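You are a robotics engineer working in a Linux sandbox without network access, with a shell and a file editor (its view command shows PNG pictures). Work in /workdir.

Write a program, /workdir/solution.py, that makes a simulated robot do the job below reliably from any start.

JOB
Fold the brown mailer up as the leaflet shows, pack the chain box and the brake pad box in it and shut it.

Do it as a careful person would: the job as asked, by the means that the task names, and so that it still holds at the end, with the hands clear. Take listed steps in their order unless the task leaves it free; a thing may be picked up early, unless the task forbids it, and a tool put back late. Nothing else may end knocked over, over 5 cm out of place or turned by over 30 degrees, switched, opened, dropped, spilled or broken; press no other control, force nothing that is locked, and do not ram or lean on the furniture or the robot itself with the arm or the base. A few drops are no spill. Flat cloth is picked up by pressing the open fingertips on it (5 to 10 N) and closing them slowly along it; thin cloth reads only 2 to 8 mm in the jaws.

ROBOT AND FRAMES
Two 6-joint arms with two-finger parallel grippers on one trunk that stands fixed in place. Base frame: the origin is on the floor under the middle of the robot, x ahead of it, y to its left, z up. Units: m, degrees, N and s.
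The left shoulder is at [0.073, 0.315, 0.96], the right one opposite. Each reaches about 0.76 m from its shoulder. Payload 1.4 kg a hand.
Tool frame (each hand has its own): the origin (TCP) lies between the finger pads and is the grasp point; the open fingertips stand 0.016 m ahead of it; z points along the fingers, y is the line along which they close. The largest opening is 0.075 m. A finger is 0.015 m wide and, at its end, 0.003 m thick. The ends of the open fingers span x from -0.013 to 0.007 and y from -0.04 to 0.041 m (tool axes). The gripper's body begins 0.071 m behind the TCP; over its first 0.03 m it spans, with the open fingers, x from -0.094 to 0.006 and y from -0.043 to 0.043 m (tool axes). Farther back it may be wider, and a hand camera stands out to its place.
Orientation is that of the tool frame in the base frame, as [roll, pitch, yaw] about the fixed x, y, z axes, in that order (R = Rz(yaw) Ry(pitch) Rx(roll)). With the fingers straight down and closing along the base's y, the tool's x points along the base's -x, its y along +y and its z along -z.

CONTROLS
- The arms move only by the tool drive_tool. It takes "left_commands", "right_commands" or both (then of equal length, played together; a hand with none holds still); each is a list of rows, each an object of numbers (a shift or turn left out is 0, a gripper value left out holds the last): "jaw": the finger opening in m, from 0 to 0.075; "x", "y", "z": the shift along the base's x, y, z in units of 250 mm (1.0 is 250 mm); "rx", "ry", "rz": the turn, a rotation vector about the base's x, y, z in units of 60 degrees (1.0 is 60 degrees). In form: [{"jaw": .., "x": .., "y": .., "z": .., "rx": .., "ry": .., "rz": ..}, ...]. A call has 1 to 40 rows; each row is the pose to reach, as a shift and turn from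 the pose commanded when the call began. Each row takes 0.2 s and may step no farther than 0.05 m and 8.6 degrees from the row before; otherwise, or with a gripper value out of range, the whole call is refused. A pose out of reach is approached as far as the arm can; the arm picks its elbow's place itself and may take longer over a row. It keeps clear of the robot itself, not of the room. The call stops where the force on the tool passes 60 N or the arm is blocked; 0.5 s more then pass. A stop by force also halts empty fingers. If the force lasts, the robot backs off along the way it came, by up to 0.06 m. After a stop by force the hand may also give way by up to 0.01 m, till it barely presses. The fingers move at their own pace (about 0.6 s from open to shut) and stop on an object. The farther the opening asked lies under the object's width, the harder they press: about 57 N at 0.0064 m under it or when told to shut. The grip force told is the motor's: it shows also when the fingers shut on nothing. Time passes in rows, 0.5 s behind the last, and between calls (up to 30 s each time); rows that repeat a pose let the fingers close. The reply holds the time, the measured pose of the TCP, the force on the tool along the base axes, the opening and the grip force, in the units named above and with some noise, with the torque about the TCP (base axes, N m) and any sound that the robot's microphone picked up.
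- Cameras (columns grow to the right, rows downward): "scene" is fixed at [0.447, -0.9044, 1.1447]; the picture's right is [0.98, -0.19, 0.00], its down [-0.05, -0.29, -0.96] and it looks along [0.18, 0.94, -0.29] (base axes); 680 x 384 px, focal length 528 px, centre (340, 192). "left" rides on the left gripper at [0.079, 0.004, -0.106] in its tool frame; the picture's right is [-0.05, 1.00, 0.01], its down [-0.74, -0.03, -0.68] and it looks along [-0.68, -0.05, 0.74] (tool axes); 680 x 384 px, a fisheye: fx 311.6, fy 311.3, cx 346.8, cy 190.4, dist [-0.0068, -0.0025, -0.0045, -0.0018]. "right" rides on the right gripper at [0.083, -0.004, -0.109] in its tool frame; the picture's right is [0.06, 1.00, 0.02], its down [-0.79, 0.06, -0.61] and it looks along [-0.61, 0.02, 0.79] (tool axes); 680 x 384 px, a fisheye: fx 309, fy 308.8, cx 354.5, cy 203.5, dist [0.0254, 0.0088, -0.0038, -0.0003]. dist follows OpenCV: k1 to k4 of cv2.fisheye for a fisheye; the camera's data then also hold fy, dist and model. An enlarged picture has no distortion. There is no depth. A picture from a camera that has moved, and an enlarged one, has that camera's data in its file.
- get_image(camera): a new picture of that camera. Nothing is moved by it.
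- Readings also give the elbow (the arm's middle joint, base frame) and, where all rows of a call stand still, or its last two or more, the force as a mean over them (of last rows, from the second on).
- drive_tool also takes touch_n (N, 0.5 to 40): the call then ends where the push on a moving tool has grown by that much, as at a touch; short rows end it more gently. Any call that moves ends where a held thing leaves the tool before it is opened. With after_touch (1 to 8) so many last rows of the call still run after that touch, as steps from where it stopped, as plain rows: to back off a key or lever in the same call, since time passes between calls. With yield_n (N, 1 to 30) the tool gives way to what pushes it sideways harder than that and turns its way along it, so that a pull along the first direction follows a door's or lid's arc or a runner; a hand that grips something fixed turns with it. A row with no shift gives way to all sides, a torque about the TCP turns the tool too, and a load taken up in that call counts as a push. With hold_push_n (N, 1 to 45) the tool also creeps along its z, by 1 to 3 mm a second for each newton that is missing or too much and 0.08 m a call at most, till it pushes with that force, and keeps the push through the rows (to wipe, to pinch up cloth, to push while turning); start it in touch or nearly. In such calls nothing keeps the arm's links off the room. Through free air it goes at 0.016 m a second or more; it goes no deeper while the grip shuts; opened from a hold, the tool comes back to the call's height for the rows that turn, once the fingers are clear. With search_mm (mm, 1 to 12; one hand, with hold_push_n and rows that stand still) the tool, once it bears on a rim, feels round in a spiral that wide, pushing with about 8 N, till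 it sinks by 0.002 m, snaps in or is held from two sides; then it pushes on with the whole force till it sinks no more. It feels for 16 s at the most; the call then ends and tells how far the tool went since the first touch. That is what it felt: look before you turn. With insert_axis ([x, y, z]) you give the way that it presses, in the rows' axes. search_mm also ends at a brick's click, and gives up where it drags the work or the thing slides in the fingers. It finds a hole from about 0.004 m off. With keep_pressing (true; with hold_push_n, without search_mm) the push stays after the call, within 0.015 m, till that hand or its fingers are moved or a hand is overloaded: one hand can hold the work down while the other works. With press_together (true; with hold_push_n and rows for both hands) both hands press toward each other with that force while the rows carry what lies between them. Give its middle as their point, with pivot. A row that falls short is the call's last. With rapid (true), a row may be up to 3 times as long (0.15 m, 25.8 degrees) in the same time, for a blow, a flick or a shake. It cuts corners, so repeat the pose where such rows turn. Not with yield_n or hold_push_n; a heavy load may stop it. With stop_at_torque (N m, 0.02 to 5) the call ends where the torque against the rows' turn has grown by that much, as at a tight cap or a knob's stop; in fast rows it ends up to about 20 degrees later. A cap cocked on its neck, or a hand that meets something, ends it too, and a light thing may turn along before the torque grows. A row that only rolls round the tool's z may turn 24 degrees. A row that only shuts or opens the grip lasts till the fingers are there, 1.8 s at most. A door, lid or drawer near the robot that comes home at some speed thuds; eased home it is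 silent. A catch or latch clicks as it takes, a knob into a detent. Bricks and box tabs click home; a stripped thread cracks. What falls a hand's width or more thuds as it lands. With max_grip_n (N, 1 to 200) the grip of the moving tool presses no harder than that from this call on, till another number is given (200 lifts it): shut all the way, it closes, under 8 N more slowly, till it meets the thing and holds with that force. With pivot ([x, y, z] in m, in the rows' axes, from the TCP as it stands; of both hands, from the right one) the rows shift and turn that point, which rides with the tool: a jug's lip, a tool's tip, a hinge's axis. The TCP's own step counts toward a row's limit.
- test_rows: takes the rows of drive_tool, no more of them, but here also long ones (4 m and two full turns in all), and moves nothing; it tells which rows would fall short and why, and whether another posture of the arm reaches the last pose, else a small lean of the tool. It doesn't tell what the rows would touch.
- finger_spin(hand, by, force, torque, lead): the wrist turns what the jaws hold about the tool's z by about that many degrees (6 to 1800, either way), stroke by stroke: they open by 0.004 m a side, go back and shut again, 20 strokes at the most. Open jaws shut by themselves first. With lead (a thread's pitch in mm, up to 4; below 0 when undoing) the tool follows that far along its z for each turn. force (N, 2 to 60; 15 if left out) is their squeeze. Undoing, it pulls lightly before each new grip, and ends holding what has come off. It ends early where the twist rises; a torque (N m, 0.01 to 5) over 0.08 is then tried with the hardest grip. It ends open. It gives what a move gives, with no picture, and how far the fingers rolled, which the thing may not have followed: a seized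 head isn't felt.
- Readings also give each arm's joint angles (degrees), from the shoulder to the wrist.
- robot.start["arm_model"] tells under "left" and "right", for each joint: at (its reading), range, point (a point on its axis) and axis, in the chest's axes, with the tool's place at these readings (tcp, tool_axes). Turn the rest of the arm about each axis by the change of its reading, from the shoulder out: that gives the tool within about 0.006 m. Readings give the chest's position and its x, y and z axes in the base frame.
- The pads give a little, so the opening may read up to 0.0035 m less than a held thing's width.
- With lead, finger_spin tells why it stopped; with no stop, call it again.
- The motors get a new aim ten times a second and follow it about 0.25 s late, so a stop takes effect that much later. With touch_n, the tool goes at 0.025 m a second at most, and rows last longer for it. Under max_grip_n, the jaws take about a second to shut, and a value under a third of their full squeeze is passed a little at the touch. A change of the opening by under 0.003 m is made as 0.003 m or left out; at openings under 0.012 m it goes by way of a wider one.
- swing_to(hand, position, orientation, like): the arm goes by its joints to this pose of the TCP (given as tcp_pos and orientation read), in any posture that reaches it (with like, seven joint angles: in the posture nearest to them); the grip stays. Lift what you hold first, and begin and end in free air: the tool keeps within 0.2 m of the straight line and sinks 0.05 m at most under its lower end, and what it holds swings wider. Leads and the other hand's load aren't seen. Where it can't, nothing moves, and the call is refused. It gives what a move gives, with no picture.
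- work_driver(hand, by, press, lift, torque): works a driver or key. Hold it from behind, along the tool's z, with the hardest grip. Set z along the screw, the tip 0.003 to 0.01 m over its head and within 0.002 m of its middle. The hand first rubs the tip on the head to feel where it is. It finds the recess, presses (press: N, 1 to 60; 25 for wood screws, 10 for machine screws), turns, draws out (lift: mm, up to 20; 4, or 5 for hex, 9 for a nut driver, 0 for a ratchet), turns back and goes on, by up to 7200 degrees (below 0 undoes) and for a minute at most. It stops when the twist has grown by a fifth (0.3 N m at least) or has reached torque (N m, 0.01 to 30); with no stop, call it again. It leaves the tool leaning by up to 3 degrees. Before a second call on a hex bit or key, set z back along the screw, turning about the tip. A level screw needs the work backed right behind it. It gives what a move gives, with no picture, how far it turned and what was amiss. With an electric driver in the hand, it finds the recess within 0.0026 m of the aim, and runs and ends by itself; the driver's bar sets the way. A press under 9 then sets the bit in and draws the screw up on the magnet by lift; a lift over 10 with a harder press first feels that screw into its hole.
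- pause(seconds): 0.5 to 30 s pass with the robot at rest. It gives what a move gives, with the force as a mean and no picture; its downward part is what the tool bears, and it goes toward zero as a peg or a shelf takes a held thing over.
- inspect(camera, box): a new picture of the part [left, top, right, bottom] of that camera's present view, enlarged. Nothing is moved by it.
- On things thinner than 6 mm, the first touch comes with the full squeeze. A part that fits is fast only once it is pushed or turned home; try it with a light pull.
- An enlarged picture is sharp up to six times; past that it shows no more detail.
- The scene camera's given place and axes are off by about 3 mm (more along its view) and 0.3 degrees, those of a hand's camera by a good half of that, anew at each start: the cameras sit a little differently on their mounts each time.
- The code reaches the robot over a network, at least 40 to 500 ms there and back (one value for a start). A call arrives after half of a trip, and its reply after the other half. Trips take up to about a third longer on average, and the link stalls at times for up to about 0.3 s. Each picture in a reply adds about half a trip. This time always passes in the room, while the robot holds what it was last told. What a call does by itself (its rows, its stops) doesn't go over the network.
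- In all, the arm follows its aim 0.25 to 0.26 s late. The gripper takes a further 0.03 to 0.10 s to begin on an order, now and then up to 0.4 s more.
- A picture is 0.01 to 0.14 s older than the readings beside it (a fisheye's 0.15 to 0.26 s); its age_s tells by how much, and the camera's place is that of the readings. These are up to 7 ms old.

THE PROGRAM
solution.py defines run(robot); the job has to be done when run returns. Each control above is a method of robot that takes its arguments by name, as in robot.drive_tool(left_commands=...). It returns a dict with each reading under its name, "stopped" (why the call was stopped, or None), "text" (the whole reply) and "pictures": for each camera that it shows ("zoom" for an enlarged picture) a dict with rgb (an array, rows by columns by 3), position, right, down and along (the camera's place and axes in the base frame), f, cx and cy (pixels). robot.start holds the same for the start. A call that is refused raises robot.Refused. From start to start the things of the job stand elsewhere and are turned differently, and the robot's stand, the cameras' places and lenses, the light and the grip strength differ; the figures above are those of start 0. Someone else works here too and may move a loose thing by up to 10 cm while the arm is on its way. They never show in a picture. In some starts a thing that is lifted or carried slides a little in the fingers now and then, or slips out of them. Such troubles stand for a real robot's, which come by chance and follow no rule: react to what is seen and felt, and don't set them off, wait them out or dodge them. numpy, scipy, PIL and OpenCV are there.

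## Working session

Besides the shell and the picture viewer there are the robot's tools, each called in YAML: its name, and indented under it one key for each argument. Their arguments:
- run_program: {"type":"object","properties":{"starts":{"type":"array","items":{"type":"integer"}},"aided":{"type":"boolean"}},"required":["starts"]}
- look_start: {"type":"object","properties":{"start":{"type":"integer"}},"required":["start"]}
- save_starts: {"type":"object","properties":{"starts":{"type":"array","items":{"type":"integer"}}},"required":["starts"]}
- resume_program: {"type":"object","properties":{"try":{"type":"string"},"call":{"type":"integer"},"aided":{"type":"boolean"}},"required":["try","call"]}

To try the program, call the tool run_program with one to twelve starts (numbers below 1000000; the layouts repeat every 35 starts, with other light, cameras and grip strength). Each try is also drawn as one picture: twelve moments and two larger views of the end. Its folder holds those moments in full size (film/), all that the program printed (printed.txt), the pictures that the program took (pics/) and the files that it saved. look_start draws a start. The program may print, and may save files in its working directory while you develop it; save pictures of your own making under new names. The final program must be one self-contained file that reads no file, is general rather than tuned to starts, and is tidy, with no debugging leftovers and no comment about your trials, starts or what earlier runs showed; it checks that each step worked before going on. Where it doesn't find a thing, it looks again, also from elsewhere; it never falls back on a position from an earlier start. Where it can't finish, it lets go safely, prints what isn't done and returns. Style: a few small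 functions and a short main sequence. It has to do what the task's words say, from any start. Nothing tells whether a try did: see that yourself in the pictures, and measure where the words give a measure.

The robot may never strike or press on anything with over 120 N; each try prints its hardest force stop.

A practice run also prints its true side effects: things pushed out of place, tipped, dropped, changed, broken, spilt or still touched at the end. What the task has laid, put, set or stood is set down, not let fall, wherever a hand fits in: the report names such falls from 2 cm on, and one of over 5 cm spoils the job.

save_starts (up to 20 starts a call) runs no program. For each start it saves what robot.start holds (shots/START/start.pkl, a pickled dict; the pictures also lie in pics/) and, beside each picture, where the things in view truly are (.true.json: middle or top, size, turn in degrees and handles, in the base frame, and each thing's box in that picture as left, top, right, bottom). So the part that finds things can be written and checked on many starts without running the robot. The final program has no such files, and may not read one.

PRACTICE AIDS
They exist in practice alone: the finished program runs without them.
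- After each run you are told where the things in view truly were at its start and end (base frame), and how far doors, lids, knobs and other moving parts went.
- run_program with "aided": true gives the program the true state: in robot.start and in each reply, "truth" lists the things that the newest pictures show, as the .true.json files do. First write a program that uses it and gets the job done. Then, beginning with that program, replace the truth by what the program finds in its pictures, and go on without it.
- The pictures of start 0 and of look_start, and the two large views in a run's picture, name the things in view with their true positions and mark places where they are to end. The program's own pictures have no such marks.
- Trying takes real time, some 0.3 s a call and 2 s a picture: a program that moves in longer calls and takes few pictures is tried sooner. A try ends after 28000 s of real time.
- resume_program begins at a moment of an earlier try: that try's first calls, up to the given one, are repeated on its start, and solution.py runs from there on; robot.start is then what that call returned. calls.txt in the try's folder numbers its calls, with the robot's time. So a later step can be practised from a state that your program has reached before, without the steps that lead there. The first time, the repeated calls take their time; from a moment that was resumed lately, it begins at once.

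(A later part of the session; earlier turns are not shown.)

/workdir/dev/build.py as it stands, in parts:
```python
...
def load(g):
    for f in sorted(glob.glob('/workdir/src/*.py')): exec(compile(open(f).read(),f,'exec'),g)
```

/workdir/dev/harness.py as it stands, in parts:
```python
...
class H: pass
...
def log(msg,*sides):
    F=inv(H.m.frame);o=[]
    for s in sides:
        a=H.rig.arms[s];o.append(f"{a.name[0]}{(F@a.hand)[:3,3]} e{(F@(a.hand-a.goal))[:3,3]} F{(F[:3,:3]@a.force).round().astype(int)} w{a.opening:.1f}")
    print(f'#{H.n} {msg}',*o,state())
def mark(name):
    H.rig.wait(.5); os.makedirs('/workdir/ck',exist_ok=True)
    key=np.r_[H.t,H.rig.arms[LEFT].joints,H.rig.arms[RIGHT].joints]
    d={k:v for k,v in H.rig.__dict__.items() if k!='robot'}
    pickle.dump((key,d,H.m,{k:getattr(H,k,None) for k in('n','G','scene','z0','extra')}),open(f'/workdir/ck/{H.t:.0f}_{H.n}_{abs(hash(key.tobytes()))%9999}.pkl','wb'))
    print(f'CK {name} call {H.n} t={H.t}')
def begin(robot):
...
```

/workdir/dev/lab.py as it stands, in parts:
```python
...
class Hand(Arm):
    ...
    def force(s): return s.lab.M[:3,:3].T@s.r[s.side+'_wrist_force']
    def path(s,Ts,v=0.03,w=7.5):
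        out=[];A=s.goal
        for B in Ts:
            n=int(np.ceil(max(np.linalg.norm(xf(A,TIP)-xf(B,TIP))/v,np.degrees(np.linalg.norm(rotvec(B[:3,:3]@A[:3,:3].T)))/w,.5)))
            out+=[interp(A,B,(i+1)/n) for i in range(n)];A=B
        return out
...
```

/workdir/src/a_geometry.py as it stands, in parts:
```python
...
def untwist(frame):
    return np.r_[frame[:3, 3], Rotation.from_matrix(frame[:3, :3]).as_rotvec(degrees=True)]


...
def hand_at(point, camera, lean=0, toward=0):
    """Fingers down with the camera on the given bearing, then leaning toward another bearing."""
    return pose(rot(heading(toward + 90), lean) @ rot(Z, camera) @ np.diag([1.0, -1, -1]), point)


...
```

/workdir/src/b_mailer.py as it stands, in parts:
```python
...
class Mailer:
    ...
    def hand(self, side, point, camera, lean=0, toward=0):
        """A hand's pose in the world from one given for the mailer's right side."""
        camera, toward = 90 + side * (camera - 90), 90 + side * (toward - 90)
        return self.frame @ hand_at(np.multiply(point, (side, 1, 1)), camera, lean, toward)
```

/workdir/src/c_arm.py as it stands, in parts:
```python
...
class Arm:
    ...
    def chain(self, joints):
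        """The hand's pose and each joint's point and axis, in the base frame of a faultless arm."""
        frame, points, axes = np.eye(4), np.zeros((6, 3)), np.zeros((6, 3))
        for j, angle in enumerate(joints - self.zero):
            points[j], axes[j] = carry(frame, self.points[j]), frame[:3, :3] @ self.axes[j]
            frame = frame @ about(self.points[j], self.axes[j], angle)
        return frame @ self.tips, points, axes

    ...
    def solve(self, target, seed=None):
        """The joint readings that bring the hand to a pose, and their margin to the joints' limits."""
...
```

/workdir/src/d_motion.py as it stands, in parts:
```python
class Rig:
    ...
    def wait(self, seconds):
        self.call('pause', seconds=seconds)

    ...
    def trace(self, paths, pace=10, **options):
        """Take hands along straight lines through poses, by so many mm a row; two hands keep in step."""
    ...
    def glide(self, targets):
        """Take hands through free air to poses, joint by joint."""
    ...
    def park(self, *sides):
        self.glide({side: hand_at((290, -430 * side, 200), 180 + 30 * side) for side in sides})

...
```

View /workdir/start0/pics/000_scene.png

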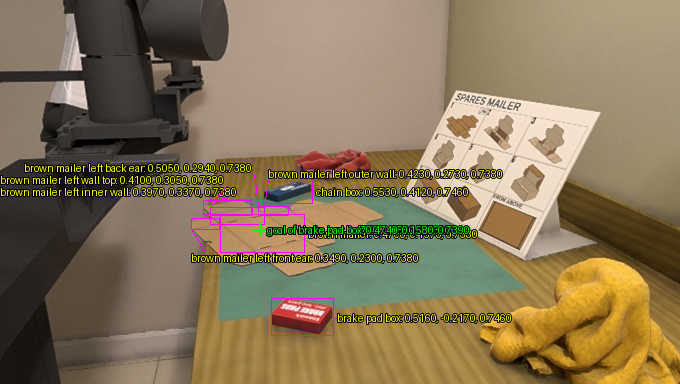

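```bash
cd /workdir && ls pics runs/012_start1 runs/012_start1/film runs/003_start11 runs/004_start11 | head -120; cat shots/1/pics/*scene*.true.json | head -c 5000
```

```text
pics:

runs/003_start11:
all.png
blank.png
calls.txt
film
film.png
p0.png
p1.png
p2.png
p3.png
p4.png
p5.png
p6.png
p7.png
p8.png
pics
printed.txt
solution.py

runs/004_start11:
calls.txt
film
film.png
g0.png
g1.png
g2.png
g3.png
g4.png
g5.png
g6.png
g7.png
h0.png
h1.png
h2.png
h3.png
h4.png
h5.png
h6.png
h7.png
log.pkl
pics
printed.txt
solution.py

runs/012_start1:
calls.txt
film
film.png
pics
printed.txt
s000.png
s001.png
s002.png
s003.png
solution.py

runs/012_start1/film:
00_120s.png
01_126s.png
02_136s.png
03_158s.png
04_184s.png
05_195s.png
06_207s.png
07_218s.png
08_230s.png
09_299s.png
10_330s.png
11_330s.png
{"time_s": 0.0, "things": [{"name": "brown mailer", "centre": [0.404, -0.023, 0.743], "size": [0.186, 0.108, 0.003], "yaw": -88.0, "tilt": 0, "foot_top_z": [0.741, 0.744], "box": [256, 214, 330, 254]}, {"name": "chain box", "centre": [0.486, 0.253, 0.751], "size": [0.125, 0.052, 0.019], "yaw": 136.0, "tilt": 0, "foot_top_z": [0.741, 0.76], "box": [254, 181, 301, 196]}, {"name": "brown mailer inside", "top": [0.408, -0.022, 0.744], "size": [0.142, 0.081], "yaw": -88.0}, {"name": "brake pad box", "centre": [0.362, -0.309, 0.75], "size": [0.074, 0.049, 0.017], "yaw": 136.0, "tilt": 0, "foot_top_z": [0.741, 0.758], "box": [313, 277, 356, 302]}, {"name": "brown mailer left front ear", "centre": [0.315, 0.088, 0.743], "handles": [[0.318, 0.106, 0.743]], "moves": "turns", "axis": [1.0, 0.04, 0.0], "pivot": [0.314, 0.064, 0.743], "now": -0.0, "shut_open": [90.0, 0.0], "box": [230, 218, 254, 229]}, {"name": "brown mailer right front ear", "centre": [0.324, -0.14, 0.743], "handles": [[0.329, -0.158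, 0.743]], "moves": "turns", "axis": [-1.0, -0.04, 0.0], "pivot": [0.321, -0.116, 0.743], "now": -0.0, "shut_open": [90.0, 0.0], "box": [264, 253, 297, 268]}, {"name": "brown mailer right wall top", "centre": [0.41, -0.182, 0.743], "moves": "turns", "axis": [-1.0, -0.04, 0.0], "pivot": [0.41, -0.179, 0.743], "now": 0.0, "shut_open": [90.0, 0.0], "box": [304, 252, 346, 266]}, {"name": "brown mailer right inner wall", "centre": [0.411, -0.217, 0.743], "handles": [[0.412, -0.24, 0.743]], "moves": "turns", "axis": [-1.0, -0.04, 0.0], "pivot": [0.41, -0.186, 0.743], "now": 0.0, "shut_open": [90.0, 0.0], "box": [306, 254, 360, 278]}, {"name": "brown mailer left outer wall", "centre": [0.399, 0.102, 0.743], "moves": "turns", "axis": [1.0, 0.04, 0.0], "pivot": [0.4, 0.071, 0.743], "now": -0.0, "shut_open": [90.0, 0.0], "box": [246, 206, 294, 224]}, {"name": "brown mailer right outer wall", "centre": [0.409, -0.147, 0.743], "moves": "turns", "axis": [-1.0, -0.04, 0.0], "pivot": [0.407, -0.116, 0.743], "now": -0.0, "shut_open": [90.0, 0.0], "box": [290, 241, 346, 266]}, {"name": "brown mailer left wall top", "centre": [0.398, 0.137, 0.743], "moves": "turns", "axis": [1.0, 0.04, 0.0], "pivot": [0.398, 0.134, 0.743], "now": 0.0, "shut_open": [90.0, 0.0], "box": [246, 206, 282, 215]}, {"name": "brown mailer front wall", "centre": [0.319, -0.026, 0.743], "moves": "turns", "axis": [-0.04, 1.0, 0.0], "pivot": [0.35, -0.025, 0.743], "now": 0.0, "shut_open": [90.0, 0.0], "box": [233, 224, 289, 260]}, {"name": "brown mailer left inner wall", "centre": [0.396, 0.171, 0.743], "handles": [[0.395, 0.195, 0.743]], "moves": "turns", "axis": [1.0, 0.04, 0.0], "pivot": [0.397, 0.14, 0.743], "now": 0.0, "shut_open": [90.0, 0.0], "box": [238, 199, 281, 214]}, {"name": "brown mailer left back ear", "centre":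 [0.483, 0.094, 0.743], "handles": [[0.479, 0.112, 0.743]], "moves": "turns", "axis": [1.0, 0.04, 0.0], "pivot": [0.486, 0.071, 0.743], "now": 0.0, "shut_open": [90.0, 0.0], "box": [288, 205, 315, 214]}, {"name": "brown mailer right back ear", "centre": [0.492, -0.133, 0.743], "handles": [[0.489, -0.151, 0.743]], "moves": "turns", "axis": [-1.0, -0.04, 0.0], "pivot": [0.493, -0.109, 0.743], "now": 0.0, "shut_open": [90.0, 0.0], "box": [332, 235, 358, 249]}, {"name": "brown mailer back wall", "centre": [0.489, -0.019, 0.743], "moves": "turns", "axis": [0.04, -1.0, 0.0], "pivot": [0.458, -0.02, 0.743], "now": -0.0, "shut_open": [90.0, 0.0], "box": [295, 210, 353, 241]}]}
```

View /workdir/runs/003_start11/all.png

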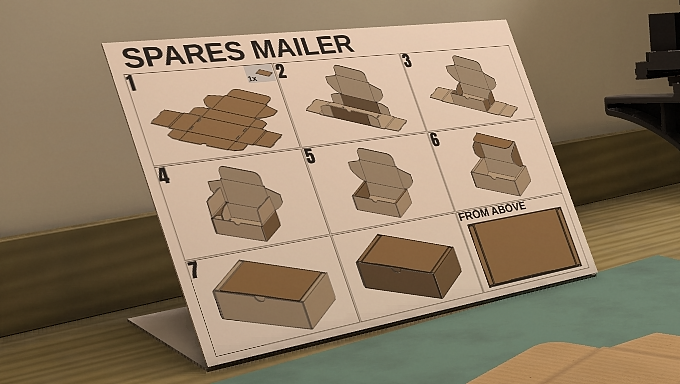

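View /workdir/runs/012_start1/film.png

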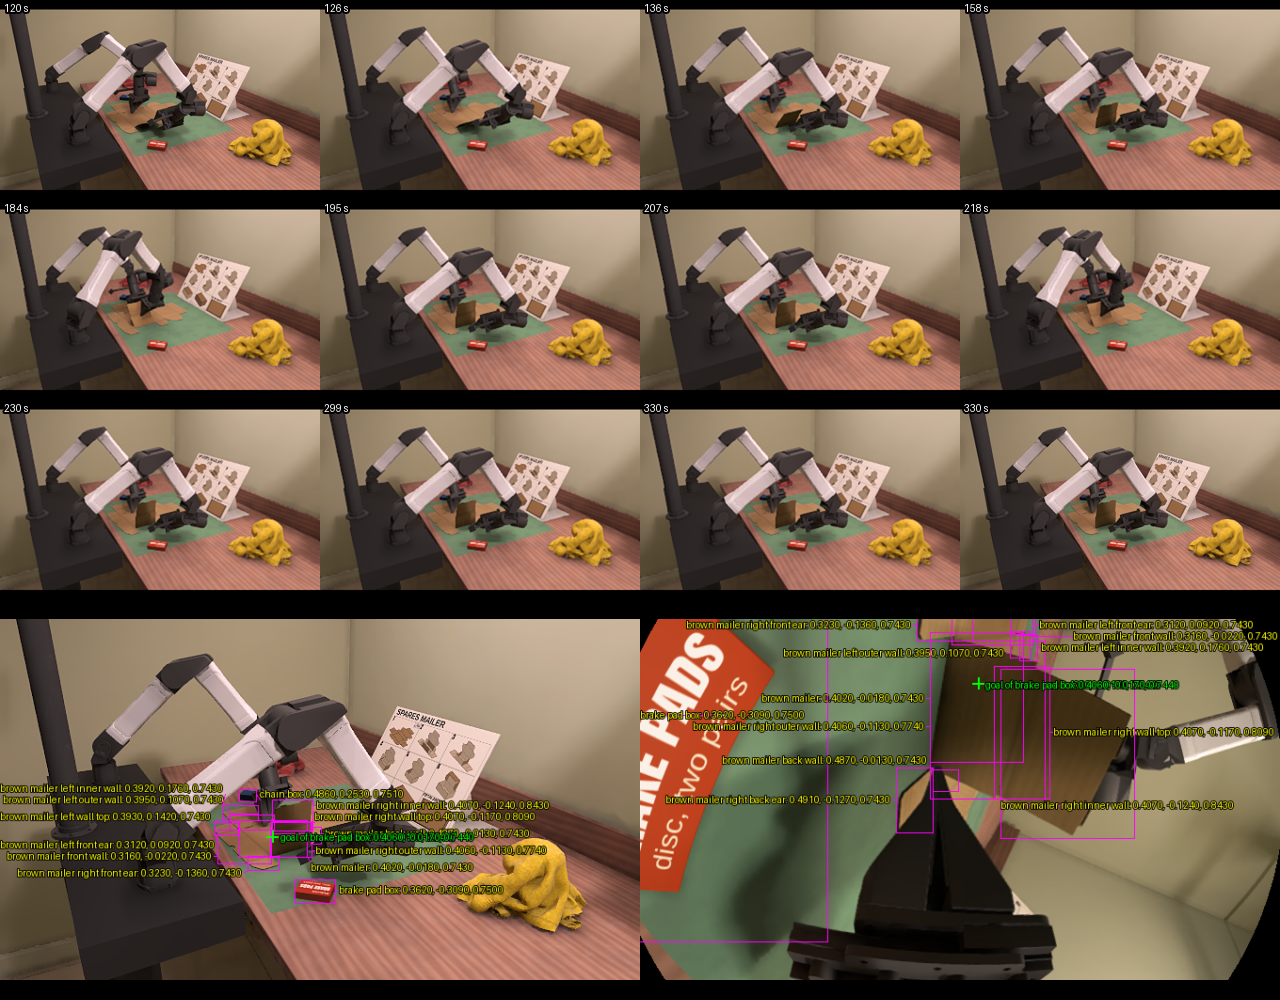

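View /workdir/runs/003_start11/blank.png

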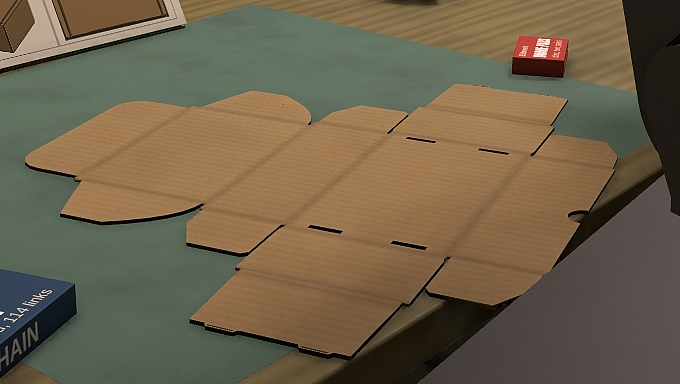

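```bash
cd /workdir && rm -f ck/* && cat > solution.py <<'EOF'
import sys;sys.path.insert(0,'/workdir/dev')
from harness import *
def run(robot):
    rig,m=begin(robot)
    for s,a in rig.arms.items(): print(a.errors.round(2).tolist())
    rig.park(LEFT,RIGHT)
    mark('surveyed')
    for s in (LEFT,RIGHT):
        rig.arms[s].jaw=0
        P=lambda z:m.hand(s,(40,-140,z),-90,20,-60)
        rig.glide({s:P(40)})
        for z in (8,5,3,2,1,0,-1,-2,-3,-5,-8,-5,-2,0,2,4,8):
            rig.trace({s:[P(z)]});log(z,s)
        rig.trace({s:[P(80)]});rig.park(s)
EOF
```

```text
(no output)
```

run_program:
  starts: [1]
  aided: true

```text
start 1: the program crashed; ended at 99 s after 68 calls; force stops 0; side effects: none; picture: runs/016_start1/film.png
truly, at the start (base frame, m): brown mailer middle [0.404, -0.023, 0.743], turned -88.0 degrees; chain box middle [0.486, 0.253, 0.751], turned 136.0 degrees; brown mailer inside top [0.408, -0.022, 0.744], turned -88.0 degrees; brake pad box middle [0.362, -0.309, 0.75], turned 136.0 degrees; brown mailer left front ear middle [0.315, 0.088, 0.743], turned to -0.0 degrees (shut 90.0, open 0.0); brown mailer right front ear middle [0.324, -0.14, 0.743], turned to -0.0 degrees (shut 90.0, open 0.0); brown mailer right wall top middle [0.41, -0.182, 0.743], turned to 0.0 degrees (shut 90.0, open 0.0); brown mailer right inner wall middle [0.411, -0.217, 0.743], turned to 0.0 degrees (shut 90.0, open 0.0); brown mailer left outer wall middle [0.399, 0.102, 0.743], turned to -0.0 degrees (shut 90.0, open 0.0); brown mailer right outer wall middle [0.409, -0.147, 0.743], turned to -0.0 degrees (shut 90.0, open 0.0); brown mailer left wall top middle [0.398, 0.137, 0.743], turned to 0.0 degrees (shut 90.0, open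 0.0); brown mailer front wall middle [0.319, -0.026, 0.743], turned to 0.0 degrees (shut 90.0, open 0.0); brown mailer left inner wall middle [0.396, 0.171, 0.743], turned to 0.0 degrees (shut 90.0, open 0.0); brown mailer left back ear middle [0.483, 0.094, 0.743], turned to 0.0 degrees (shut 90.0, open 0.0); brown mailer right back ear middle [0.492, -0.133, 0.743], turned to 0.0 degrees (shut 90.0, open 0.0); brown mailer back wall middle [0.489, -0.019, 0.743], turned to -0.0 degrees (shut 90.0, open 0.0)
truly, at the end (base frame, m): brown mailer middle [0.404, -0.023, 0.743], turned -88.0 degrees; chain box middle [0.486, 0.253, 0.751], turned 136.0 degrees; brown mailer inside top [0.408, -0.022, 0.744], turned -88.0 degrees; brake pad box middle [0.362, -0.309, 0.75], turned 136.0 degrees; brown mailer front wall middle [0.319, -0.026, 0.743], turned to 0.0 degrees (shut 90.0, open 0.0); brown mailer left front ear middle [0.315, 0.088, 0.743], turned to -0.0 degrees (shut 90.0, open 0.0); brown mailer left outer wall middle [0.399, 0.102, 0.743], turned to -0.0 degrees (shut 90.0, open 0.0); brown mailer right front ear middle [0.324, -0.14, 0.743], turned to -0.0 degrees (shut 90.0, open 0.0); brown mailer left wall top middle [0.398, 0.137, 0.743], turned to 0.0 degrees (shut 90.0, open 0.0); brown mailer left inner wall middle [0.396, 0.171, 0.743], turned to 0.0 degrees (shut 90.0, open 0.0); brown mailer right outer wall middle [0.409, -0.147, 0.743], turned to -0.0 degrees (shut 90.0, open 0.0); brown mailer back wall middle [0.489, -0.019, 0.743], turned to -0.0 degrees (shut 90.0, open 0.0); brown mailer left back ear middle [0.483, 0.094, 0.743], turned to 0.0 degrees (shut 90.0, open 0.0); brown mailer right wall top middle [0.41, -0.182, 0.743],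 turned to 0.0 degrees (shut 90.0, open 0.0); brown mailer right back ear middle [0.492, -0.133, 0.743], turned to 0.0 degrees (shut 90.0, open 0.0); brown mailer right inner wall middle [0.411, -0.217, 0.743], turned to 0.0 degrees (shut 90.0, open 0.0)
truly, parts that move: brown mailer left front ear turns from 90 (shut) to 0 (open) degrees: -0 at the start, -0 to -0 on the way, -0 at the end; brown mailer right front ear turns from 90 (shut) to 0 (open) degrees: -0 at the start, -0 to -0 on the way, -0 at the end; brown mailer right wall top turns from 90 (shut) to 0 (open) degrees: 0 at the start, 0 to 0 on the way, 0 at the end; brown mailer right inner wall turns from 90 (shut) to 0 (open) degrees: 0 at the start, 0 to 0 on the way, 0 at the end; brown mailer left outer wall turns from 90 (shut) to 0 (open) degrees: -0 at the start, -0 to -0 on the way, -0 at the end; brown mailer right outer wall turns from 90 (shut) to 0 (open) degrees: -0 at the start, -0 to -0 on the way, -0 at the end; brown mailer left wall top turns from 90 (shut) to 0 (open) degrees: 0 at the start, 0 to 0 on the way, 0 at the end; brown mailer front wall turns from 90 (shut) to 0 (open) degrees: 0 at the start, 0 to 0 on the way, 0 at the end
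survey 20 [395.7 -25.2 -88.1] res [0.38, 0.75, 0.54] G [-8.2 -1.5 -0.1] cpu 7
[0.21, 0.13, 0.23, 0.94, -0.81, -0.44, 0.06, 0.05, 0.39, 1.13, -0.21, -0.06, -0.06, -0.06, -1.67, -743.5, 0.01, -1.13]
[0.21, -0.12, 0.16, 1.69, 1.3, -1.52, 0.05, 0.06, 0.44, 0.91, -0.0, -0.11, 0.11, 0.08, 1.67, -741.73, -0.03, -0.39]
CK surveyed call 66 t=94.6
  >>#68 left hand out of reach, approached as far as the arm can: row 2 (row 2: the arm would meet the robot's body; short by 0.004 m and 0.0 degrees)
Traceback (most recent call last):
  File "solution.py", line 13, in run
    rig.trace({s:[P(z)]});log(z,s)
    ~~~~~~~~~^^^^^^^^^^^^
  File "/workdir/src/d_motion.py", line 58, in trace
    self.play({side: track[1:] for side, track in tracks.items()}, **options)
    ~~~~~~~~~^^^^^^^^^^^^^^^^^^^^^^^^^^^^^^^^^^^^^^^^^^^^^^^^^^^^^^^^^^^^^^^^
  File "/workdir/src/d_motion.py", line 38, in play
    raise Trouble('a move fell short (%s)' % (reply['stopped'] or 'out of reach'))
harness.Trouble: a move fell short (out of reach)
```

```bash
cd /workdir && cat >> dev/harness.py <<'EOF'
import re
def row_to(side,T):
    arm=H.rig.arms[side];q,mg=arm.solve(T,arm.aim);tcp=arm.chain(q)[0]@inv(TIPS);b=arm.order@inv(TIPS)
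    return dict(zip(('x','y','z','rx','ry','rz','jaw'),map(float,(*(tcp-b)[:3,3]/250,*untwist(tcp@inv(b))[3:]/60,min(arm.jaw,75)/1000))))
def probe(side,T):
    t=H.rig.robot.test_rows(**{H.rig.arms[side].name+'_commands':[row_to(side,T)]})['text']
    k=re.search(r'short by ([\d.]+) m',t)
    return (1000*float(k.group(1)) if k else 0),t
EOF
cat > solution.py <<'EOF'
import sys;sys.path.insert(0,'/workdir/dev')
from harness import *
def run(robot):
    rig,m=begin(robot)
    a=rig.arms[RIGHT];a.jaw=0
    for cam in (180,90):
      for y in (0,-150):
        for z in (10,60,110):
            rig.glide({RIGHT:hand_at((330,y,z+20),cam)})
            rig.trace({RIGHT:[hand_at((330,y,z),cam)]})
            d,t=probe(RIGHT,hand_at((130,y,z),cam));print(cam,y,z,130+d,t[t.find('(row'):][:60])
    rig.trace({RIGHT:[hand_at((330,-150,150),90)]},40)
    rig.park(RIGHT)
    for s in (LEFT,RIGHT):
        rig.arms[s].jaw=0
        P=lambda z:m.hand(s,(170,-80,z),-90,20,-45)
        rig.glide({s:P(40)})
        o=[]
        for z in (8,4,2,1,0,-1,-2,-3,-5,-8,-5,-2,0,2,4,8):
            rig.trace({s:[P(z)]});a=rig.arms[s];o.append(f'{z}:{a.hand[2,3]:.1f}/{a.force[2]:.0f}')
        print(*o)
        rig.trace({s:[P(80)]});rig.park(s)
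EOF
```

```text
(no output)
```

resume_program:
  try: "016_start1"
  call: 66
  aided: true

```text
start 1: the program crashed; ended at 112 s after 18 calls; force stops 0; side effects: none; picture: runs/017_start1/film.png
truly, at the start (base frame, m): brown mailer middle [0.404, -0.023, 0.743], turned -88.0 degrees; chain box middle [0.486, 0.253, 0.751], turned 136.0 degrees; brown mailer inside top [0.408, -0.022, 0.744], turned -88.0 degrees; brake pad box middle [0.362, -0.309, 0.75], turned 136.0 degrees; brown mailer left front ear middle [0.315, 0.088, 0.743], turned to -0.0 degrees (shut 90.0, open 0.0); brown mailer right front ear middle [0.324, -0.14, 0.743], turned to -0.0 degrees (shut 90.0, open 0.0); brown mailer right wall top middle [0.41, -0.182, 0.743], turned to 0.0 degrees (shut 90.0, open 0.0); brown mailer right inner wall middle [0.411, -0.217, 0.743], turned to 0.0 degrees (shut 90.0, open 0.0); brown mailer left outer wall middle [0.399, 0.102, 0.743], turned to -0.0 degrees (shut 90.0, open 0.0); brown mailer right outer wall middle [0.409, -0.147, 0.743], turned to -0.0 degrees (shut 90.0, open 0.0); brown mailer left wall top middle [0.398, 0.137, 0.743], turned to 0.0 degrees (shut 90.0, open 0.0); brown mailer front wall middle [0.319, -0.026, 0.743], turned to 0.0 degrees (shut 90.0, open 0.0); brown mailer left inner wall middle [0.396, 0.171, 0.743], turned to 0.0 degrees (shut 90.0, open 0.0); brown mailer left back ear middle [0.483, 0.094, 0.743], turned to 0.0 degrees (shut 90.0, open 0.0); brown mailer right back ear middle [0.492, -0.133, 0.743], turned to 0.0 degrees (shut 90.0, open 0.0); brown mailer back wall middle [0.489, -0.019, 0.743], turned to -0.0 degrees (shut 90.0, open 0.0)
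truly, at the end (base frame, m): brown mailer middle [0.404, -0.023, 0.743], turned -88.0 degrees; chain box middle [0.486, 0.253, 0.751], turned 136.0 degrees; brown mailer inside top [0.408, -0.022, 0.744], turned -88.0 degrees; brake pad box middle [0.362, -0.309, 0.75], turned 136.0 degrees; brown mailer right front ear middle [0.324, -0.14, 0.743], turned to -0.0 degrees (shut 90.0, open 0.0); brown mailer right outer wall middle [0.409, -0.147, 0.743], turned to -0.0 degrees (shut 90.0, open 0.0); brown mailer right wall top middle [0.41, -0.182, 0.743], turned to 0.0 degrees (shut 90.0, open 0.0); brown mailer right inner wall middle [0.411, -0.217, 0.743], turned to 0.0 degrees (shut 90.0, open 0.0); brown mailer front wall middle [0.319, -0.026, 0.743], turned to 0.0 degrees (shut 90.0, open 0.0); brown mailer right back ear middle [0.492, -0.133, 0.743], turned to 0.0 degrees (shut 90.0, open 0.0); brown mailer back wall middle [0.489, -0.019, 0.743], turned to -0.0 degrees (shut 90.0, open 0.0); brown mailer right lid wing middle [0.577, -0.121, 0.743], turned to 0.0 degrees (shut 90.0, open 0.0); brown mailer left front ear middle [0.315, 0.088, 0.743], turned to -0.0 degrees (shut 90.0, open 0.0); brown mailer left outer wall middle [0.399, 0.102, 0.743], turned to -0.0 degrees (shut 90.0, open 0.0); brown mailer lid middle [0.573, -0.016, 0.743], turned to -0.0 degrees (shut 90.0, open 0.0); brown mailer left back ear middle [0.483, 0.094, 0.743], turned to 0.0 degrees (shut 90.0, open 0.0)
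truly, parts that move: brown mailer left front ear turns from 90 (shut) to 0 (open) degrees: -0 at the start, -0 to -0 on the way, -0 at the end; brown mailer right front ear turns from 90 (shut) to 0 (open) degrees: -0 at the start, -0 to -0 on the way, -0 at the end; brown mailer right wall top turns from 90 (shut) to 0 (open) degrees: 0 at the start, 0 to 0 on the way, 0 at the end; brown mailer right inner wall turns from 90 (shut) to 0 (open) degrees: 0 at the start, 0 to 0 on the way, 0 at the end; brown mailer left outer wall turns from 90 (shut) to 0 (open) degrees: -0 at the start, -0 to -0 on the way, -0 at the end; brown mailer right outer wall turns from 90 (shut) to 0 (open) degrees: -0 at the start, -0 to -0 on the way, -0 at the end; brown mailer left wall top turns from 90 (shut) to 0 (open) degrees: 0 at the start, 0 to 0 on the way, 0 at the end; brown mailer front wall turns from 90 (shut) to 0 (open) degrees: 0 at the start, 0 to 0 on the way, 0 at the end
resume mismatch 0.0
180 0 10 170.0 (row 1: the arm would meet the robot's body; short by 0.04 m
180 0 60 170.0 (row 1: the arm would meet the robot's body; short by 0.04 m
180 0 110 168.0 (row 1: the arm would meet the robot's body; short by 0.038 
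180 -150 10 167.0 (row 1: the arm would meet the robot's body; short by 0.037 
180 -150 60 167.0 (row 1: the arm would meet the robot's body; short by 0.037 
180 -150 110 166.0 (row 1: the arm would meet the robot's body; short by 0.036 
Traceback (most recent call last):
  File "solution.py", line 9, in run
    rig.glide({RIGHT:hand_at((330,y,z+20),cam)})
    ~~~~~~~~~^^^^^^^^^^^^^^^^^^^^^^^^^^^^^^^^^^^
  File "/workdir/src/d_motion.py", line 64, in glide
    arm, end = self.arms[side], self.joints_for(side, target)
                                ~~~~~~~~~~~~~~~^^^^^^^^^^^^^^
  File "/workdir/src/d_motion.py", line 43, in joints_for
    raise Trouble('a place is out of reach for the %s hand' % self.arms[side].name)
harness.Trouble: a place is out of reach for the right hand
```

```bash
cd /workdir && cat > solution.py <<'EOF'
import sys;sys.path.insert(0,'/workdir/dev')
from harness import *
def run(robot):
    rig,m=begin(robot)
    a=rig.arms[RIGHT];a.jaw=0
    for y in (0,-100):
        o=[]
        for z in (10,40,70,100,130,160):
            rig.glide({RIGHT:hand_at((230,y,z+10),-90,20,0)})
            rig.trace({RIGHT:[hand_at((230,y,z),-90,20,0)]})
            d,t=probe(RIGHT,hand_at((30,y,z),-90,20,0));o.append((z,30+d,t[t.find('(row')+8:][:35]))
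        print(y,o)
    rig.trace({RIGHT:[hand_at((330,-150,150),-90)]},40)
    rig.park(RIGHT)
    for s in (LEFT,RIGHT):
        rig.arms[s].jaw=0
        P=lambda z:m.hand(s,(170,-80,z),-90,20,-45)
        rig.glide({s:P(40)})
        o=[]
        for z in (8,4,2,1,0,-1,-2,-3,-5,-8,-5,-2,0,2,4,8):
            rig.trace({s:[P(z)]});a=rig.arms[s];o.append(f'{z}:{a.hand[2,3]:.1f}/{a.force[2]:.0f}')
        print(*o)
        rig.trace({s:[P(80)]});rig.park(s)
    # two-arm clearance
    for cam,lean in ((0,0),(-90,0),(0,30),(-90,30)):
        rig.glide({s:m.hand(s,(150,-20,40),cam,lean,0) for s in (LEFT,RIGHT)})
        rig.trace({LEFT:[m.hand(LEFT,(40,-20,40),cam,lean,0)]},40)
        d,t=probe(RIGHT,m.hand(RIGHT,(-60,-20,40),cam,lean,0));print(cam,lean,'gap',d-20,t[t.find('(row')+8:][:35])
EOF
```

```text
(no output)
```

resume_program:
  try: "016_start1"
  call: 66
  aided: true

```text
start 1: the program crashed; ended at 176 s after 78 calls; force stops 0; side effects: none; picture: runs/018_start1/film.png
truly, at the start (base frame, m): brown mailer middle [0.404, -0.023, 0.743], turned -88.0 degrees; chain box middle [0.486, 0.253, 0.751], turned 136.0 degrees; brown mailer inside top [0.408, -0.022, 0.744], turned -88.0 degrees; brake pad box middle [0.362, -0.309, 0.75], turned 136.0 degrees; brown mailer left front ear middle [0.315, 0.088, 0.743], turned to -0.0 degrees (shut 90.0, open 0.0); brown mailer right front ear middle [0.324, -0.14, 0.743], turned to -0.0 degrees (shut 90.0, open 0.0); brown mailer right wall top middle [0.41, -0.182, 0.743], turned to 0.0 degrees (shut 90.0, open 0.0); brown mailer right inner wall middle [0.411, -0.217, 0.743], turned to 0.0 degrees (shut 90.0, open 0.0); brown mailer left outer wall middle [0.399, 0.102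, 0.743], turned to -0.0 degrees (shut 90.0, open 0.0); brown mailer right outer wall middle [0.409, -0.147, 0.743], turned to -0.0 degrees (shut 90.0, open 0.0); brown mailer left wall top middle [0.398, 0.137, 0.743], turned to 0.0 degrees (shut 90.0, open 0.0); brown mailer front wall middle [0.319, -0.026, 0.743], turned to 0.0 degrees (shut 90.0, open 0.0); brown mailer left inner wall middle [0.396, 0.171, 0.743], turned to 0.0 degrees (shut 90.0, open 0.0); brown mailer left back ear middle [0.483, 0.094, 0.743], turned to 0.0 degrees (shut 90.0, open 0.0); brown mailer right back ear middle [0.492, -0.133, 0.743], turned to 0.0 degrees (shut 90.0, open 0.0); brown mailer back wall middle [0.489, -0.019, 0.743], turned to -0.0 degrees (shut 90.0, open 0.0)
truly, at the end (base frame, m): brown mailer middle [0.404, -0.023, 0.743], turned -88.0 degrees; chain box middle [0.486, 0.253, 0.751], turned 136.0 degrees; brown mailer inside top [0.408, -0.022, 0.744], turned -88.0 degrees; brake pad box middle [0.362, -0.309, 0.75], turned 136.0 degrees; brown mailer right wall top middle [0.41, -0.182, 0.743], turned to 0.0 degrees (shut 90.0, open 0.0); brown mailer right outer wall middle [0.409, -0.147, 0.743], turned to -0.0 degrees (shut 90.0, open 0.0); brown mailer right inner wall middle [0.411, -0.217, 0.743], turned to 0.0 degrees (shut 90.0, open 0.0); brown mailer left outer wall middle [0.399, 0.102, 0.743], turned to -0.0 degrees (shut 90.0, open 0.0); brown mailer right front ear middle [0.324, -0.14, 0.743], turned to -0.0 degrees (shut 90.0, open 0.0); brown mailer left front ear middle [0.315, 0.088, 0.743], turned to -0.0 degrees (shut 90.0, open 0.0); brown mailer left wall top middle [0.398, 0.137, 0.743], turned to 0.0 degrees (shut 90.0, open 0.0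); brown mailer front wall middle [0.319, -0.026, 0.743], turned to 0.0 degrees (shut 90.0, open 0.0); brown mailer left back ear middle [0.483, 0.094, 0.743], turned to 0.0 degrees (shut 90.0, open 0.0); brown mailer right back ear middle [0.492, -0.133, 0.743], turned to 0.0 degrees (shut 90.0, open 0.0); brown mailer left inner wall middle [0.396, 0.171, 0.743], turned to 0.0 degrees (shut 90.0, open 0.0); brown mailer back wall middle [0.489, -0.019, 0.743], turned to -0.0 degrees (shut 90.0, open 0.0)
truly, parts that move: brown mailer left front ear turns from 90 (shut) to 0 (open) degrees: -0 at the start, -0 to -0 on the way, -0 at the end; brown mailer right front ear turns from 90 (shut) to 0 (open) degrees: -0 at the start, -0 to -0 on the way, -0 at the end; brown mailer right wall top turns from 90 (shut) to 0 (open) degrees: 0 at the start, 0 to 0 on the way, 0 at the end; brown mailer right inner wall turns from 90 (shut) to 0 (open) degrees: 0 at the start, 0 to 0 on the way, 0 at the end; brown mailer left outer wall turns from 90 (shut) to 0 (open) degrees: -0 at the start, -0 to -0 on the way, -0 at the end; brown mailer right outer wall turns from 90 (shut) to 0 (open) degrees: -0 at the start, -0 to -0 on the way, -0 at the end; brown mailer left wall top turns from 90 (shut) to 0 (open) degrees: 0 at the start, 0 to 0 on the way, 0 at the end; brown mailer front wall turns from 90 (shut) to 0 (open) degrees: 0 at the start, 0 to 0 on the way, 0 at the end
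resume mismatch 0.0
0 [(10, 174.0, "the arm would meet the robot's body"), (40, 168.0, "the arm would meet the robot's body"), (70, 170.0, "the arm would meet the robot's body"), (100, 169.0, "the arm would meet the robot's body"), (130, 30, 'ow is in reach'), (160, 30, 'ow is in reach')]
-100 [(10, 177.0, "the arm would meet the robot's body"), (40, 168.0, "the arm would meet the robot's body"), (70, 170.0, "the arm would meet the robot's body"), (100, 170.0, "the arm would meet the robot's body"), (130, 30, 'ow is in reach'), (160, 30, 'ow is in reach')]
8:8.0/2 4:4.1/2 2:2.6/0 1:0.9/2 0:0.8/5 -1:0.3/12 -2:0.3/13 -3:0.1/16 -5:-0.2/25 -8:-3.1/32 -5:-0.6/28 -2:0.0/16 0:1.0/4 2:1.8/-2 4:3.4/-1 8:7.2/-2
8:8.6/1 4:5.0/0 2:2.5/1 1:1.8/1 0:1.3/1 -1:0.8/10 -2:0.5/12 -3:0.2/15 -5:-0.3/27 -8:-2.4/32 -5:-0.1/25 -2:0.6/11 0:1.1/5 2:1.6/1 4:3.5/-2 8:7.0/-2
  >>#144 left hand out of reach, approached as far as the arm can: row 3 (row 3: the arm would meet the other arm; short by 0.04 m and 0.0 degrees)
Traceback (most recent call last):
  File "solution.py", line 27, in run
    rig.trace({LEFT:[m.hand(LEFT,(40,-20,40),cam,lean,0)]},40)
    ~~~~~~~~~^^^^^^^^^^^^^^^^^^^^^^^^^^^^^^^^^^^^^^^^^^^^^^^^^
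  File "/workdir/src/d_motion.py", line 58, in trace
    self.play({side: track[1:] for side, track in tracks.items()}, **options)
    ~~~~~~~~~^^^^^^^^^^^^^^^^^^^^^^^^^^^^^^^^^^^^^^^^^^^^^^^^^^^^^^^^^^^^^^^^
  File "/workdir/src/d_motion.py", line 38, in play
    raise Trouble('a move fell short (%s)' % (reply['stopped'] or 'out of reach'))
harness.Trouble: a move fell short (out of reach)
```

```bash
cd /workdir && cat > solution.py <<'EOF'
import sys;sys.path.insert(0,'/workdir/dev')
from harness import *
def run(robot):
    rig,m=begin(robot);D=[]
    for a in rig.arms.values(): a.jaw=0
    def rec(s):
        a=rig.arms[s];rig.wait(.5);D.append((s,a.aim,a.joints,a.order,a.reading,a.force,np.array(H.last[a.name+'_torque']),a.chain(a.joints)))
    for s in (LEFT,RIGHT):
      for (x,y),cam,lean,tw in (((170,-80),-90,20,-45),((170,130),0,30,-30)):
        P=lambda d:m.hand(s,(x+d[0],y+d[1],d[2]),cam,lean,tw)
        rig.glide({s:P((0,0,40))})
        for d in ((0,0,3),(0,0,-4),(0,0,-8),(5,0,-8),(0,5,-8),(-5,0,-8),(0,-5,-8),(0,0,-8)):
            rig.trace({s:[P(d)]});rec(s)
        rig.trace({s:[P((0,0,60))]},30)
    pickle.dump(D,open('stiff.pkl','wb'))
    for (cam,lean),(c2,l2) in (((0,0),)*2,((-90,0),)*2,((0,30),)*2,((-90,30),)*2,((0,50),)*2,((-90,50),)*2,((-135,30),)*2,((-90,0),(-90,70)),((0,0),(-90,70))):
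        try:
            rig.glide({LEFT:m.hand(LEFT,(160,0,60),cam,lean,0),RIGHT:m.hand(RIGHT,(220,0,60),c2,l2,0)})
            rig.trace({LEFT:[m.hand(LEFT,(40,0,60),cam,lean,0)]},40)
            d,t=probe(RIGHT,m.hand(RIGHT,(-60,0,60),c2,l2,0));print(cam,lean,c2,l2,'gap',d-20,t[t.find('(row')+8:][:35])
        except Trouble as e: print(e)
EOF
```

```text
(no output)
```

resume_program:
  try: "016_start1"
  call: 66

```text
start 1: the program ran to its end; ended at 217 s after 99 calls; force stops 0; side effects: none; picture: runs/019_start1/film.png
truly, at the start (base frame, m): brown mailer middle [0.404, -0.023, 0.743], turned -88.0 degrees; chain box middle [0.486, 0.253, 0.751], turned 136.0 degrees; brown mailer inside top [0.408, -0.022, 0.744], turned -88.0 degrees; brake pad box middle [0.362, -0.309, 0.75], turned 136.0 degrees; brown mailer left front ear middle [0.315, 0.088, 0.743], turned to -0.0 degrees (shut 90.0, open 0.0); brown mailer right front ear middle [0.324, -0.14, 0.743], turned to -0.0 degrees (shut 90.0, open 0.0); brown mailer right wall top middle [0.41, -0.182, 0.743], turned to 0.0 degrees (shut 90.0, open 0.0); brown mailer right inner wall middle [0.411, -0.217, 0.743], turned to 0.0 degrees (shut 90.0, open 0.0); brown mailer left outer wall middle [0.399, 0.102, 0.743], turned to -0.0 degrees (shut 90.0, open 0.0); brown mailer right outer wall middle [0.409, -0.147, 0.743], turned to -0.0 degrees (shut 90.0, open 0.0); brown mailer left wall top middle [0.398, 0.137, 0.743], turned to 0.0 degrees (shut 90.0, open 0.0); brown mailer front wall middle [0.319, -0.026, 0.743], turned to 0.0 degrees (shut 90.0, open 0.0); brown mailer left inner wall middle [0.396, 0.171, 0.743], turned to 0.0 degrees (shut 90.0, open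 0.0); brown mailer left back ear middle [0.483, 0.094, 0.743], turned to 0.0 degrees (shut 90.0, open 0.0); brown mailer right back ear middle [0.492, -0.133, 0.743], turned to 0.0 degrees (shut 90.0, open 0.0); brown mailer back wall middle [0.489, -0.019, 0.743], turned to -0.0 degrees (shut 90.0, open 0.0)
truly, at the end (base frame, m): brown mailer middle [0.404, -0.023, 0.743], turned -88.0 degrees; chain box middle [0.486, 0.253, 0.751], turned 136.0 degrees; brown mailer inside top [0.408, -0.022, 0.744], turned -88.0 degrees; brake pad box middle [0.362, -0.309, 0.75], turned 136.0 degrees; brown mailer right inner wall middle [0.411, -0.217, 0.743], turned to 0.0 degrees (shut 90.0, open 0.0); brown mailer right wall top middle [0.41, -0.182, 0.743], turned to 0.0 degrees (shut 90.0, open 0.0); brown mailer left outer wall middle [0.399, 0.102, 0.743], turned to -0.0 degrees (shut 90.0, open 0.0); brown mailer front wall middle [0.319, -0.026, 0.743], turned to 0.0 degrees (shut 90.0, open 0.0); brown mailer back wall middle [0.489, -0.019, 0.743], turned to -0.0 degrees (shut 90.0, open 0.0); brown mailer right outer wall middle [0.409, -0.147, 0.743], turned to -0.0 degrees (shut 90.0, open 0.0); brown mailer left front ear middle [0.315, 0.088, 0.743], turned to -0.0 degrees (shut 90.0, open 0.0); brown mailer left back ear middle [0.483, 0.094, 0.743], turned to 0.0 degrees (shut 90.0, open 0.0); brown mailer left wall top middle [0.398, 0.137, 0.743], turned to 0.0 degrees (shut 90.0, open 0.0); brown mailer right back ear middle [0.492, -0.133, 0.743], turned to 0.0 degrees (shut 90.0, open 0.0); brown mailer right front ear middle [0.324, -0.14, 0.743], turned to -0.0 degrees (shut 90.0, open 0.0); brown mailer left inner wall middle [0.396, 0.171, 0.743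], turned to 0.0 degrees (shut 90.0, open 0.0)
truly, parts that move: brown mailer left front ear turns from 90 (shut) to 0 (open) degrees: -0 at the start, -0 to -0 on the way, -0 at the end; brown mailer right front ear turns from 90 (shut) to 0 (open) degrees: -0 at the start, -0 to -0 on the way, -0 at the end; brown mailer right wall top turns from 90 (shut) to 0 (open) degrees: 0 at the start, 0 to 0 on the way, 0 at the end; brown mailer right inner wall turns from 90 (shut) to 0 (open) degrees: 0 at the start, 0 to 0 on the way, 0 at the end; brown mailer left outer wall turns from 90 (shut) to 0 (open) degrees: -0 at the start, -0 to -0 on the way, -0 at the end; brown mailer right outer wall turns from 90 (shut) to 0 (open) degrees: -0 at the start, -0 to -0 on the way, -0 at the end; brown mailer left wall top turns from 90 (shut) to 0 (open) degrees: 0 at the start, 0 to 0 on the way, 0 at the end; brown mailer front wall turns from 90 (shut) to 0 (open) degrees: 0 at the start, 0 to 0 on the way, 0 at the end
resume mismatch 0.0
0 0 0 0 gap 223.0 the arm would meet the other arm; s
-90 0 -90 0 gap 139.0 the arm would meet the other arm; s
0 30 0 30 gap 36.0 the arm would meet the other arm; s
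-90 30 -90 30 gap -20 ow is in reach
0 50 0 50 gap -20 ow is in reach
-90 50 -90 50 gap -20 ow is in reach
-135 30 -135 30 gap -20 ow is in reach
-90 0 -90 70 gap -20 ow is in reach
0 0 -90 70 gap -20 ow is in reach
```

```bash
cd /workdir/dev && cat > /tmp/t.py <<'EOF'
from off import *
D=pickle.load(open('/workdir/runs/019_start1/stiff.pkl','rb'))
A=[];B=[]
for s,aim,q,order,rd,F,Tq,(hand,pts,ax) in D:
    tcp=(hand@inv(TIPS))[:3,3]
    tau=(np.cross(ax,tcp-pts)/1000)@F+ax@Tq
    J=np.hstack([np.cross(ax,hand[:3,3]-pts)*np.pi/180,ax]).T
    dq=np.linalg.solve(J,np.r_[(rd-order)[:3,3],untwist(rd@inv(order))[3:]])
    A.append(dq);B.append(tau)
    if s==1: print((rd-order)[:3,3],F,dq,tau)
A=np.array(A);B=np.array(B)
for j in range(6):
    p=np.polyfit(A[:,j],B[:,j],1);print(j,p,p[0]*57.3,(B[:,j]-np.polyval(p,A[:,j])).std())
EOF
PYTHONPATH=. python /tmp/t.py
```

```text
Traceback (most recent call last):
  File "/tmp/t.py", line 1, in <module>
    from off import *
  File "/workdir/dev/off.py", line 1, in <module>
    import sys,pickle,time,glob,os;sys.path.insert(0,'/workdir/dev');import build;build.load(globals())
                                                                                  ~~~~~~~~~~^^^^^^^^^^^
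  File "/workdir/dev/build.py", line 4, in load
    for f in sorted(glob.glob('/workdir/src/*.py')): exec(compile(open(f).read(),f,'exec'),g)
                                                     ~~~~^^^^^^^^^^^^^^^^^^^^^^^^^^^^^^^^^^^^
  File "/workdir/src/a_geometry.py", line 7, in <module>
    import cv2
ModuleNotFoundError: No module named 'cv2'
```

```bash
cd /workdir/dev && echo $PYTHONPATH; cp /tmp/t.py t.py && python t.py
```

```text
[ 0.88  0.19 -0.38] [-0.1  0.2  1.4] [-0.03  0.2  -0.14 -0.13 -0.1  -0.2 ] [ 0.05 -0.35 -0.21 -0.02 -0.09  0.04]
[0.39 0.44 3.98] [-3.9 -5.  21.1] [-0.11 -0.73 -0.36  1.18 -0.37 -0.26] [-0.89 -4.47 -1.31  0.55 -0.3   0.02]
[-1.51  0.06  5.19] [-1.6 -7.6 32.3] [-0.25 -1.03 -0.4   1.99 -0.58 -0.25] [-1.84 -7.53 -3.68 -0.01 -0.28  0.1 ]
[-0.29  4.61  6.97] [-2.9 -6.6 29.9] [-0.21 -1.08 -0.38  1.44 -1.81  0.24] [-1.44 -6.76 -2.91  0.22 -0.48  0.13]
[-6.38 -0.42  4.66] [ -4.6 -10.1  32.8] [-0.63 -0.86 -0.36  2.91 -1.4  -0.44] [-2.14 -7.1  -2.26  0.8  -0.16 -0.06]
[-1.88 -4.4   4.48] [-2.5 -9.1 34. ] [-0.7  -1.06 -0.38  2.37 -0.09 -0.92] [-2.12 -7.75 -3.41  0.21 -0.1   0.01]
[4.12 0.33 6.48] [-1.5 -6.6 29.6] [-0.4  -1.05 -0.69  1.29 -0.58 -0.36] [-1.6  -7.01 -3.57 -0.23 -0.26  0.08]
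[-1.45 -0.01  5.19] [-4.7 -7.9 31.7] [-0.35 -0.92 -0.58  2.23 -0.72 -0.24] [-1.6  -6.84 -2.27  0.65 -0.38  0.07]
[ 0.63 -0.02  0.29] [-0.5 -1.   1.9] [ 0.08  0.16 -0.51  0.54  0.25  0.1 ] [-0.44 -0.73 -0.26  0.03  0.09  0.03]
[ 0.5  -0.89  4.03] [-4.8 -2.4  9.4] [-0.11 -0.33 -0.63  1.24  0.01  0.05] [-0.62 -3.38 -0.67  0.42 -0.02  0.05]
[ 0.07 -0.4   7.44] [-5.9 -1.8 13.9] [-0.05 -0.8  -0.73  1.89  0.01  0.07] [-0.21 -5.25 -1.5   0.33 -0.22  0.04]
[0.42 2.7  7.41] [-5.1 -1.8 13.7] [-0.07 -0.78 -0.38  0.96 -0.98  0.63] [-0.35 -5.19 -1.63  0.27 -0.32  0.13]
[-4.71 -0.42  6.86] [-8.2 -3.3 17.2] [-0.17 -1.17  0.05  1.96 -0.53  0.52] [-0.71 -6.27 -1.43  0.71 -0.28  0.17]
[-0.05 -4.33  6.68] [-3.9 -4.8 17.3] [-0.37 -0.94 -0.29  1.55  0.32 -0.04] [-1.85 -7.01 -2.9  -0.17  0.2  -0.02]
[4.77 0.1  7.66] [-2.9 -1.4 13.8] [-0.09 -0.82 -0.11 -0.26 -0.01  0.33] [-0.43 -5.71 -2.57 -0.36 -0.21  0.04]
[-0.02  0.26  7.1 ] [-8.  -2.5 15.8] [-0.03 -1.   -0.03  0.83 -0.14  0.49] [-0.33 -5.61 -1.1   0.74 -0.34  0.17]
0 [ 2.68 -0.38] 153.30036157769536 0.6055527912212932
1 [ 5.29 -1.15] 302.8647989206315 0.8827116610270993
2 [ 1.44 -1.44] 82.27176351891181 1.0168349284549114
3 [ 0.19 -0.  ] 10.90859081651139 0.31949633792863225
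4 [ 0.24 -0.05] 13.55973215447986 0.1469442085606235
5 [0.15 0.05] 8.313498054025736 0.057498048574625794
```

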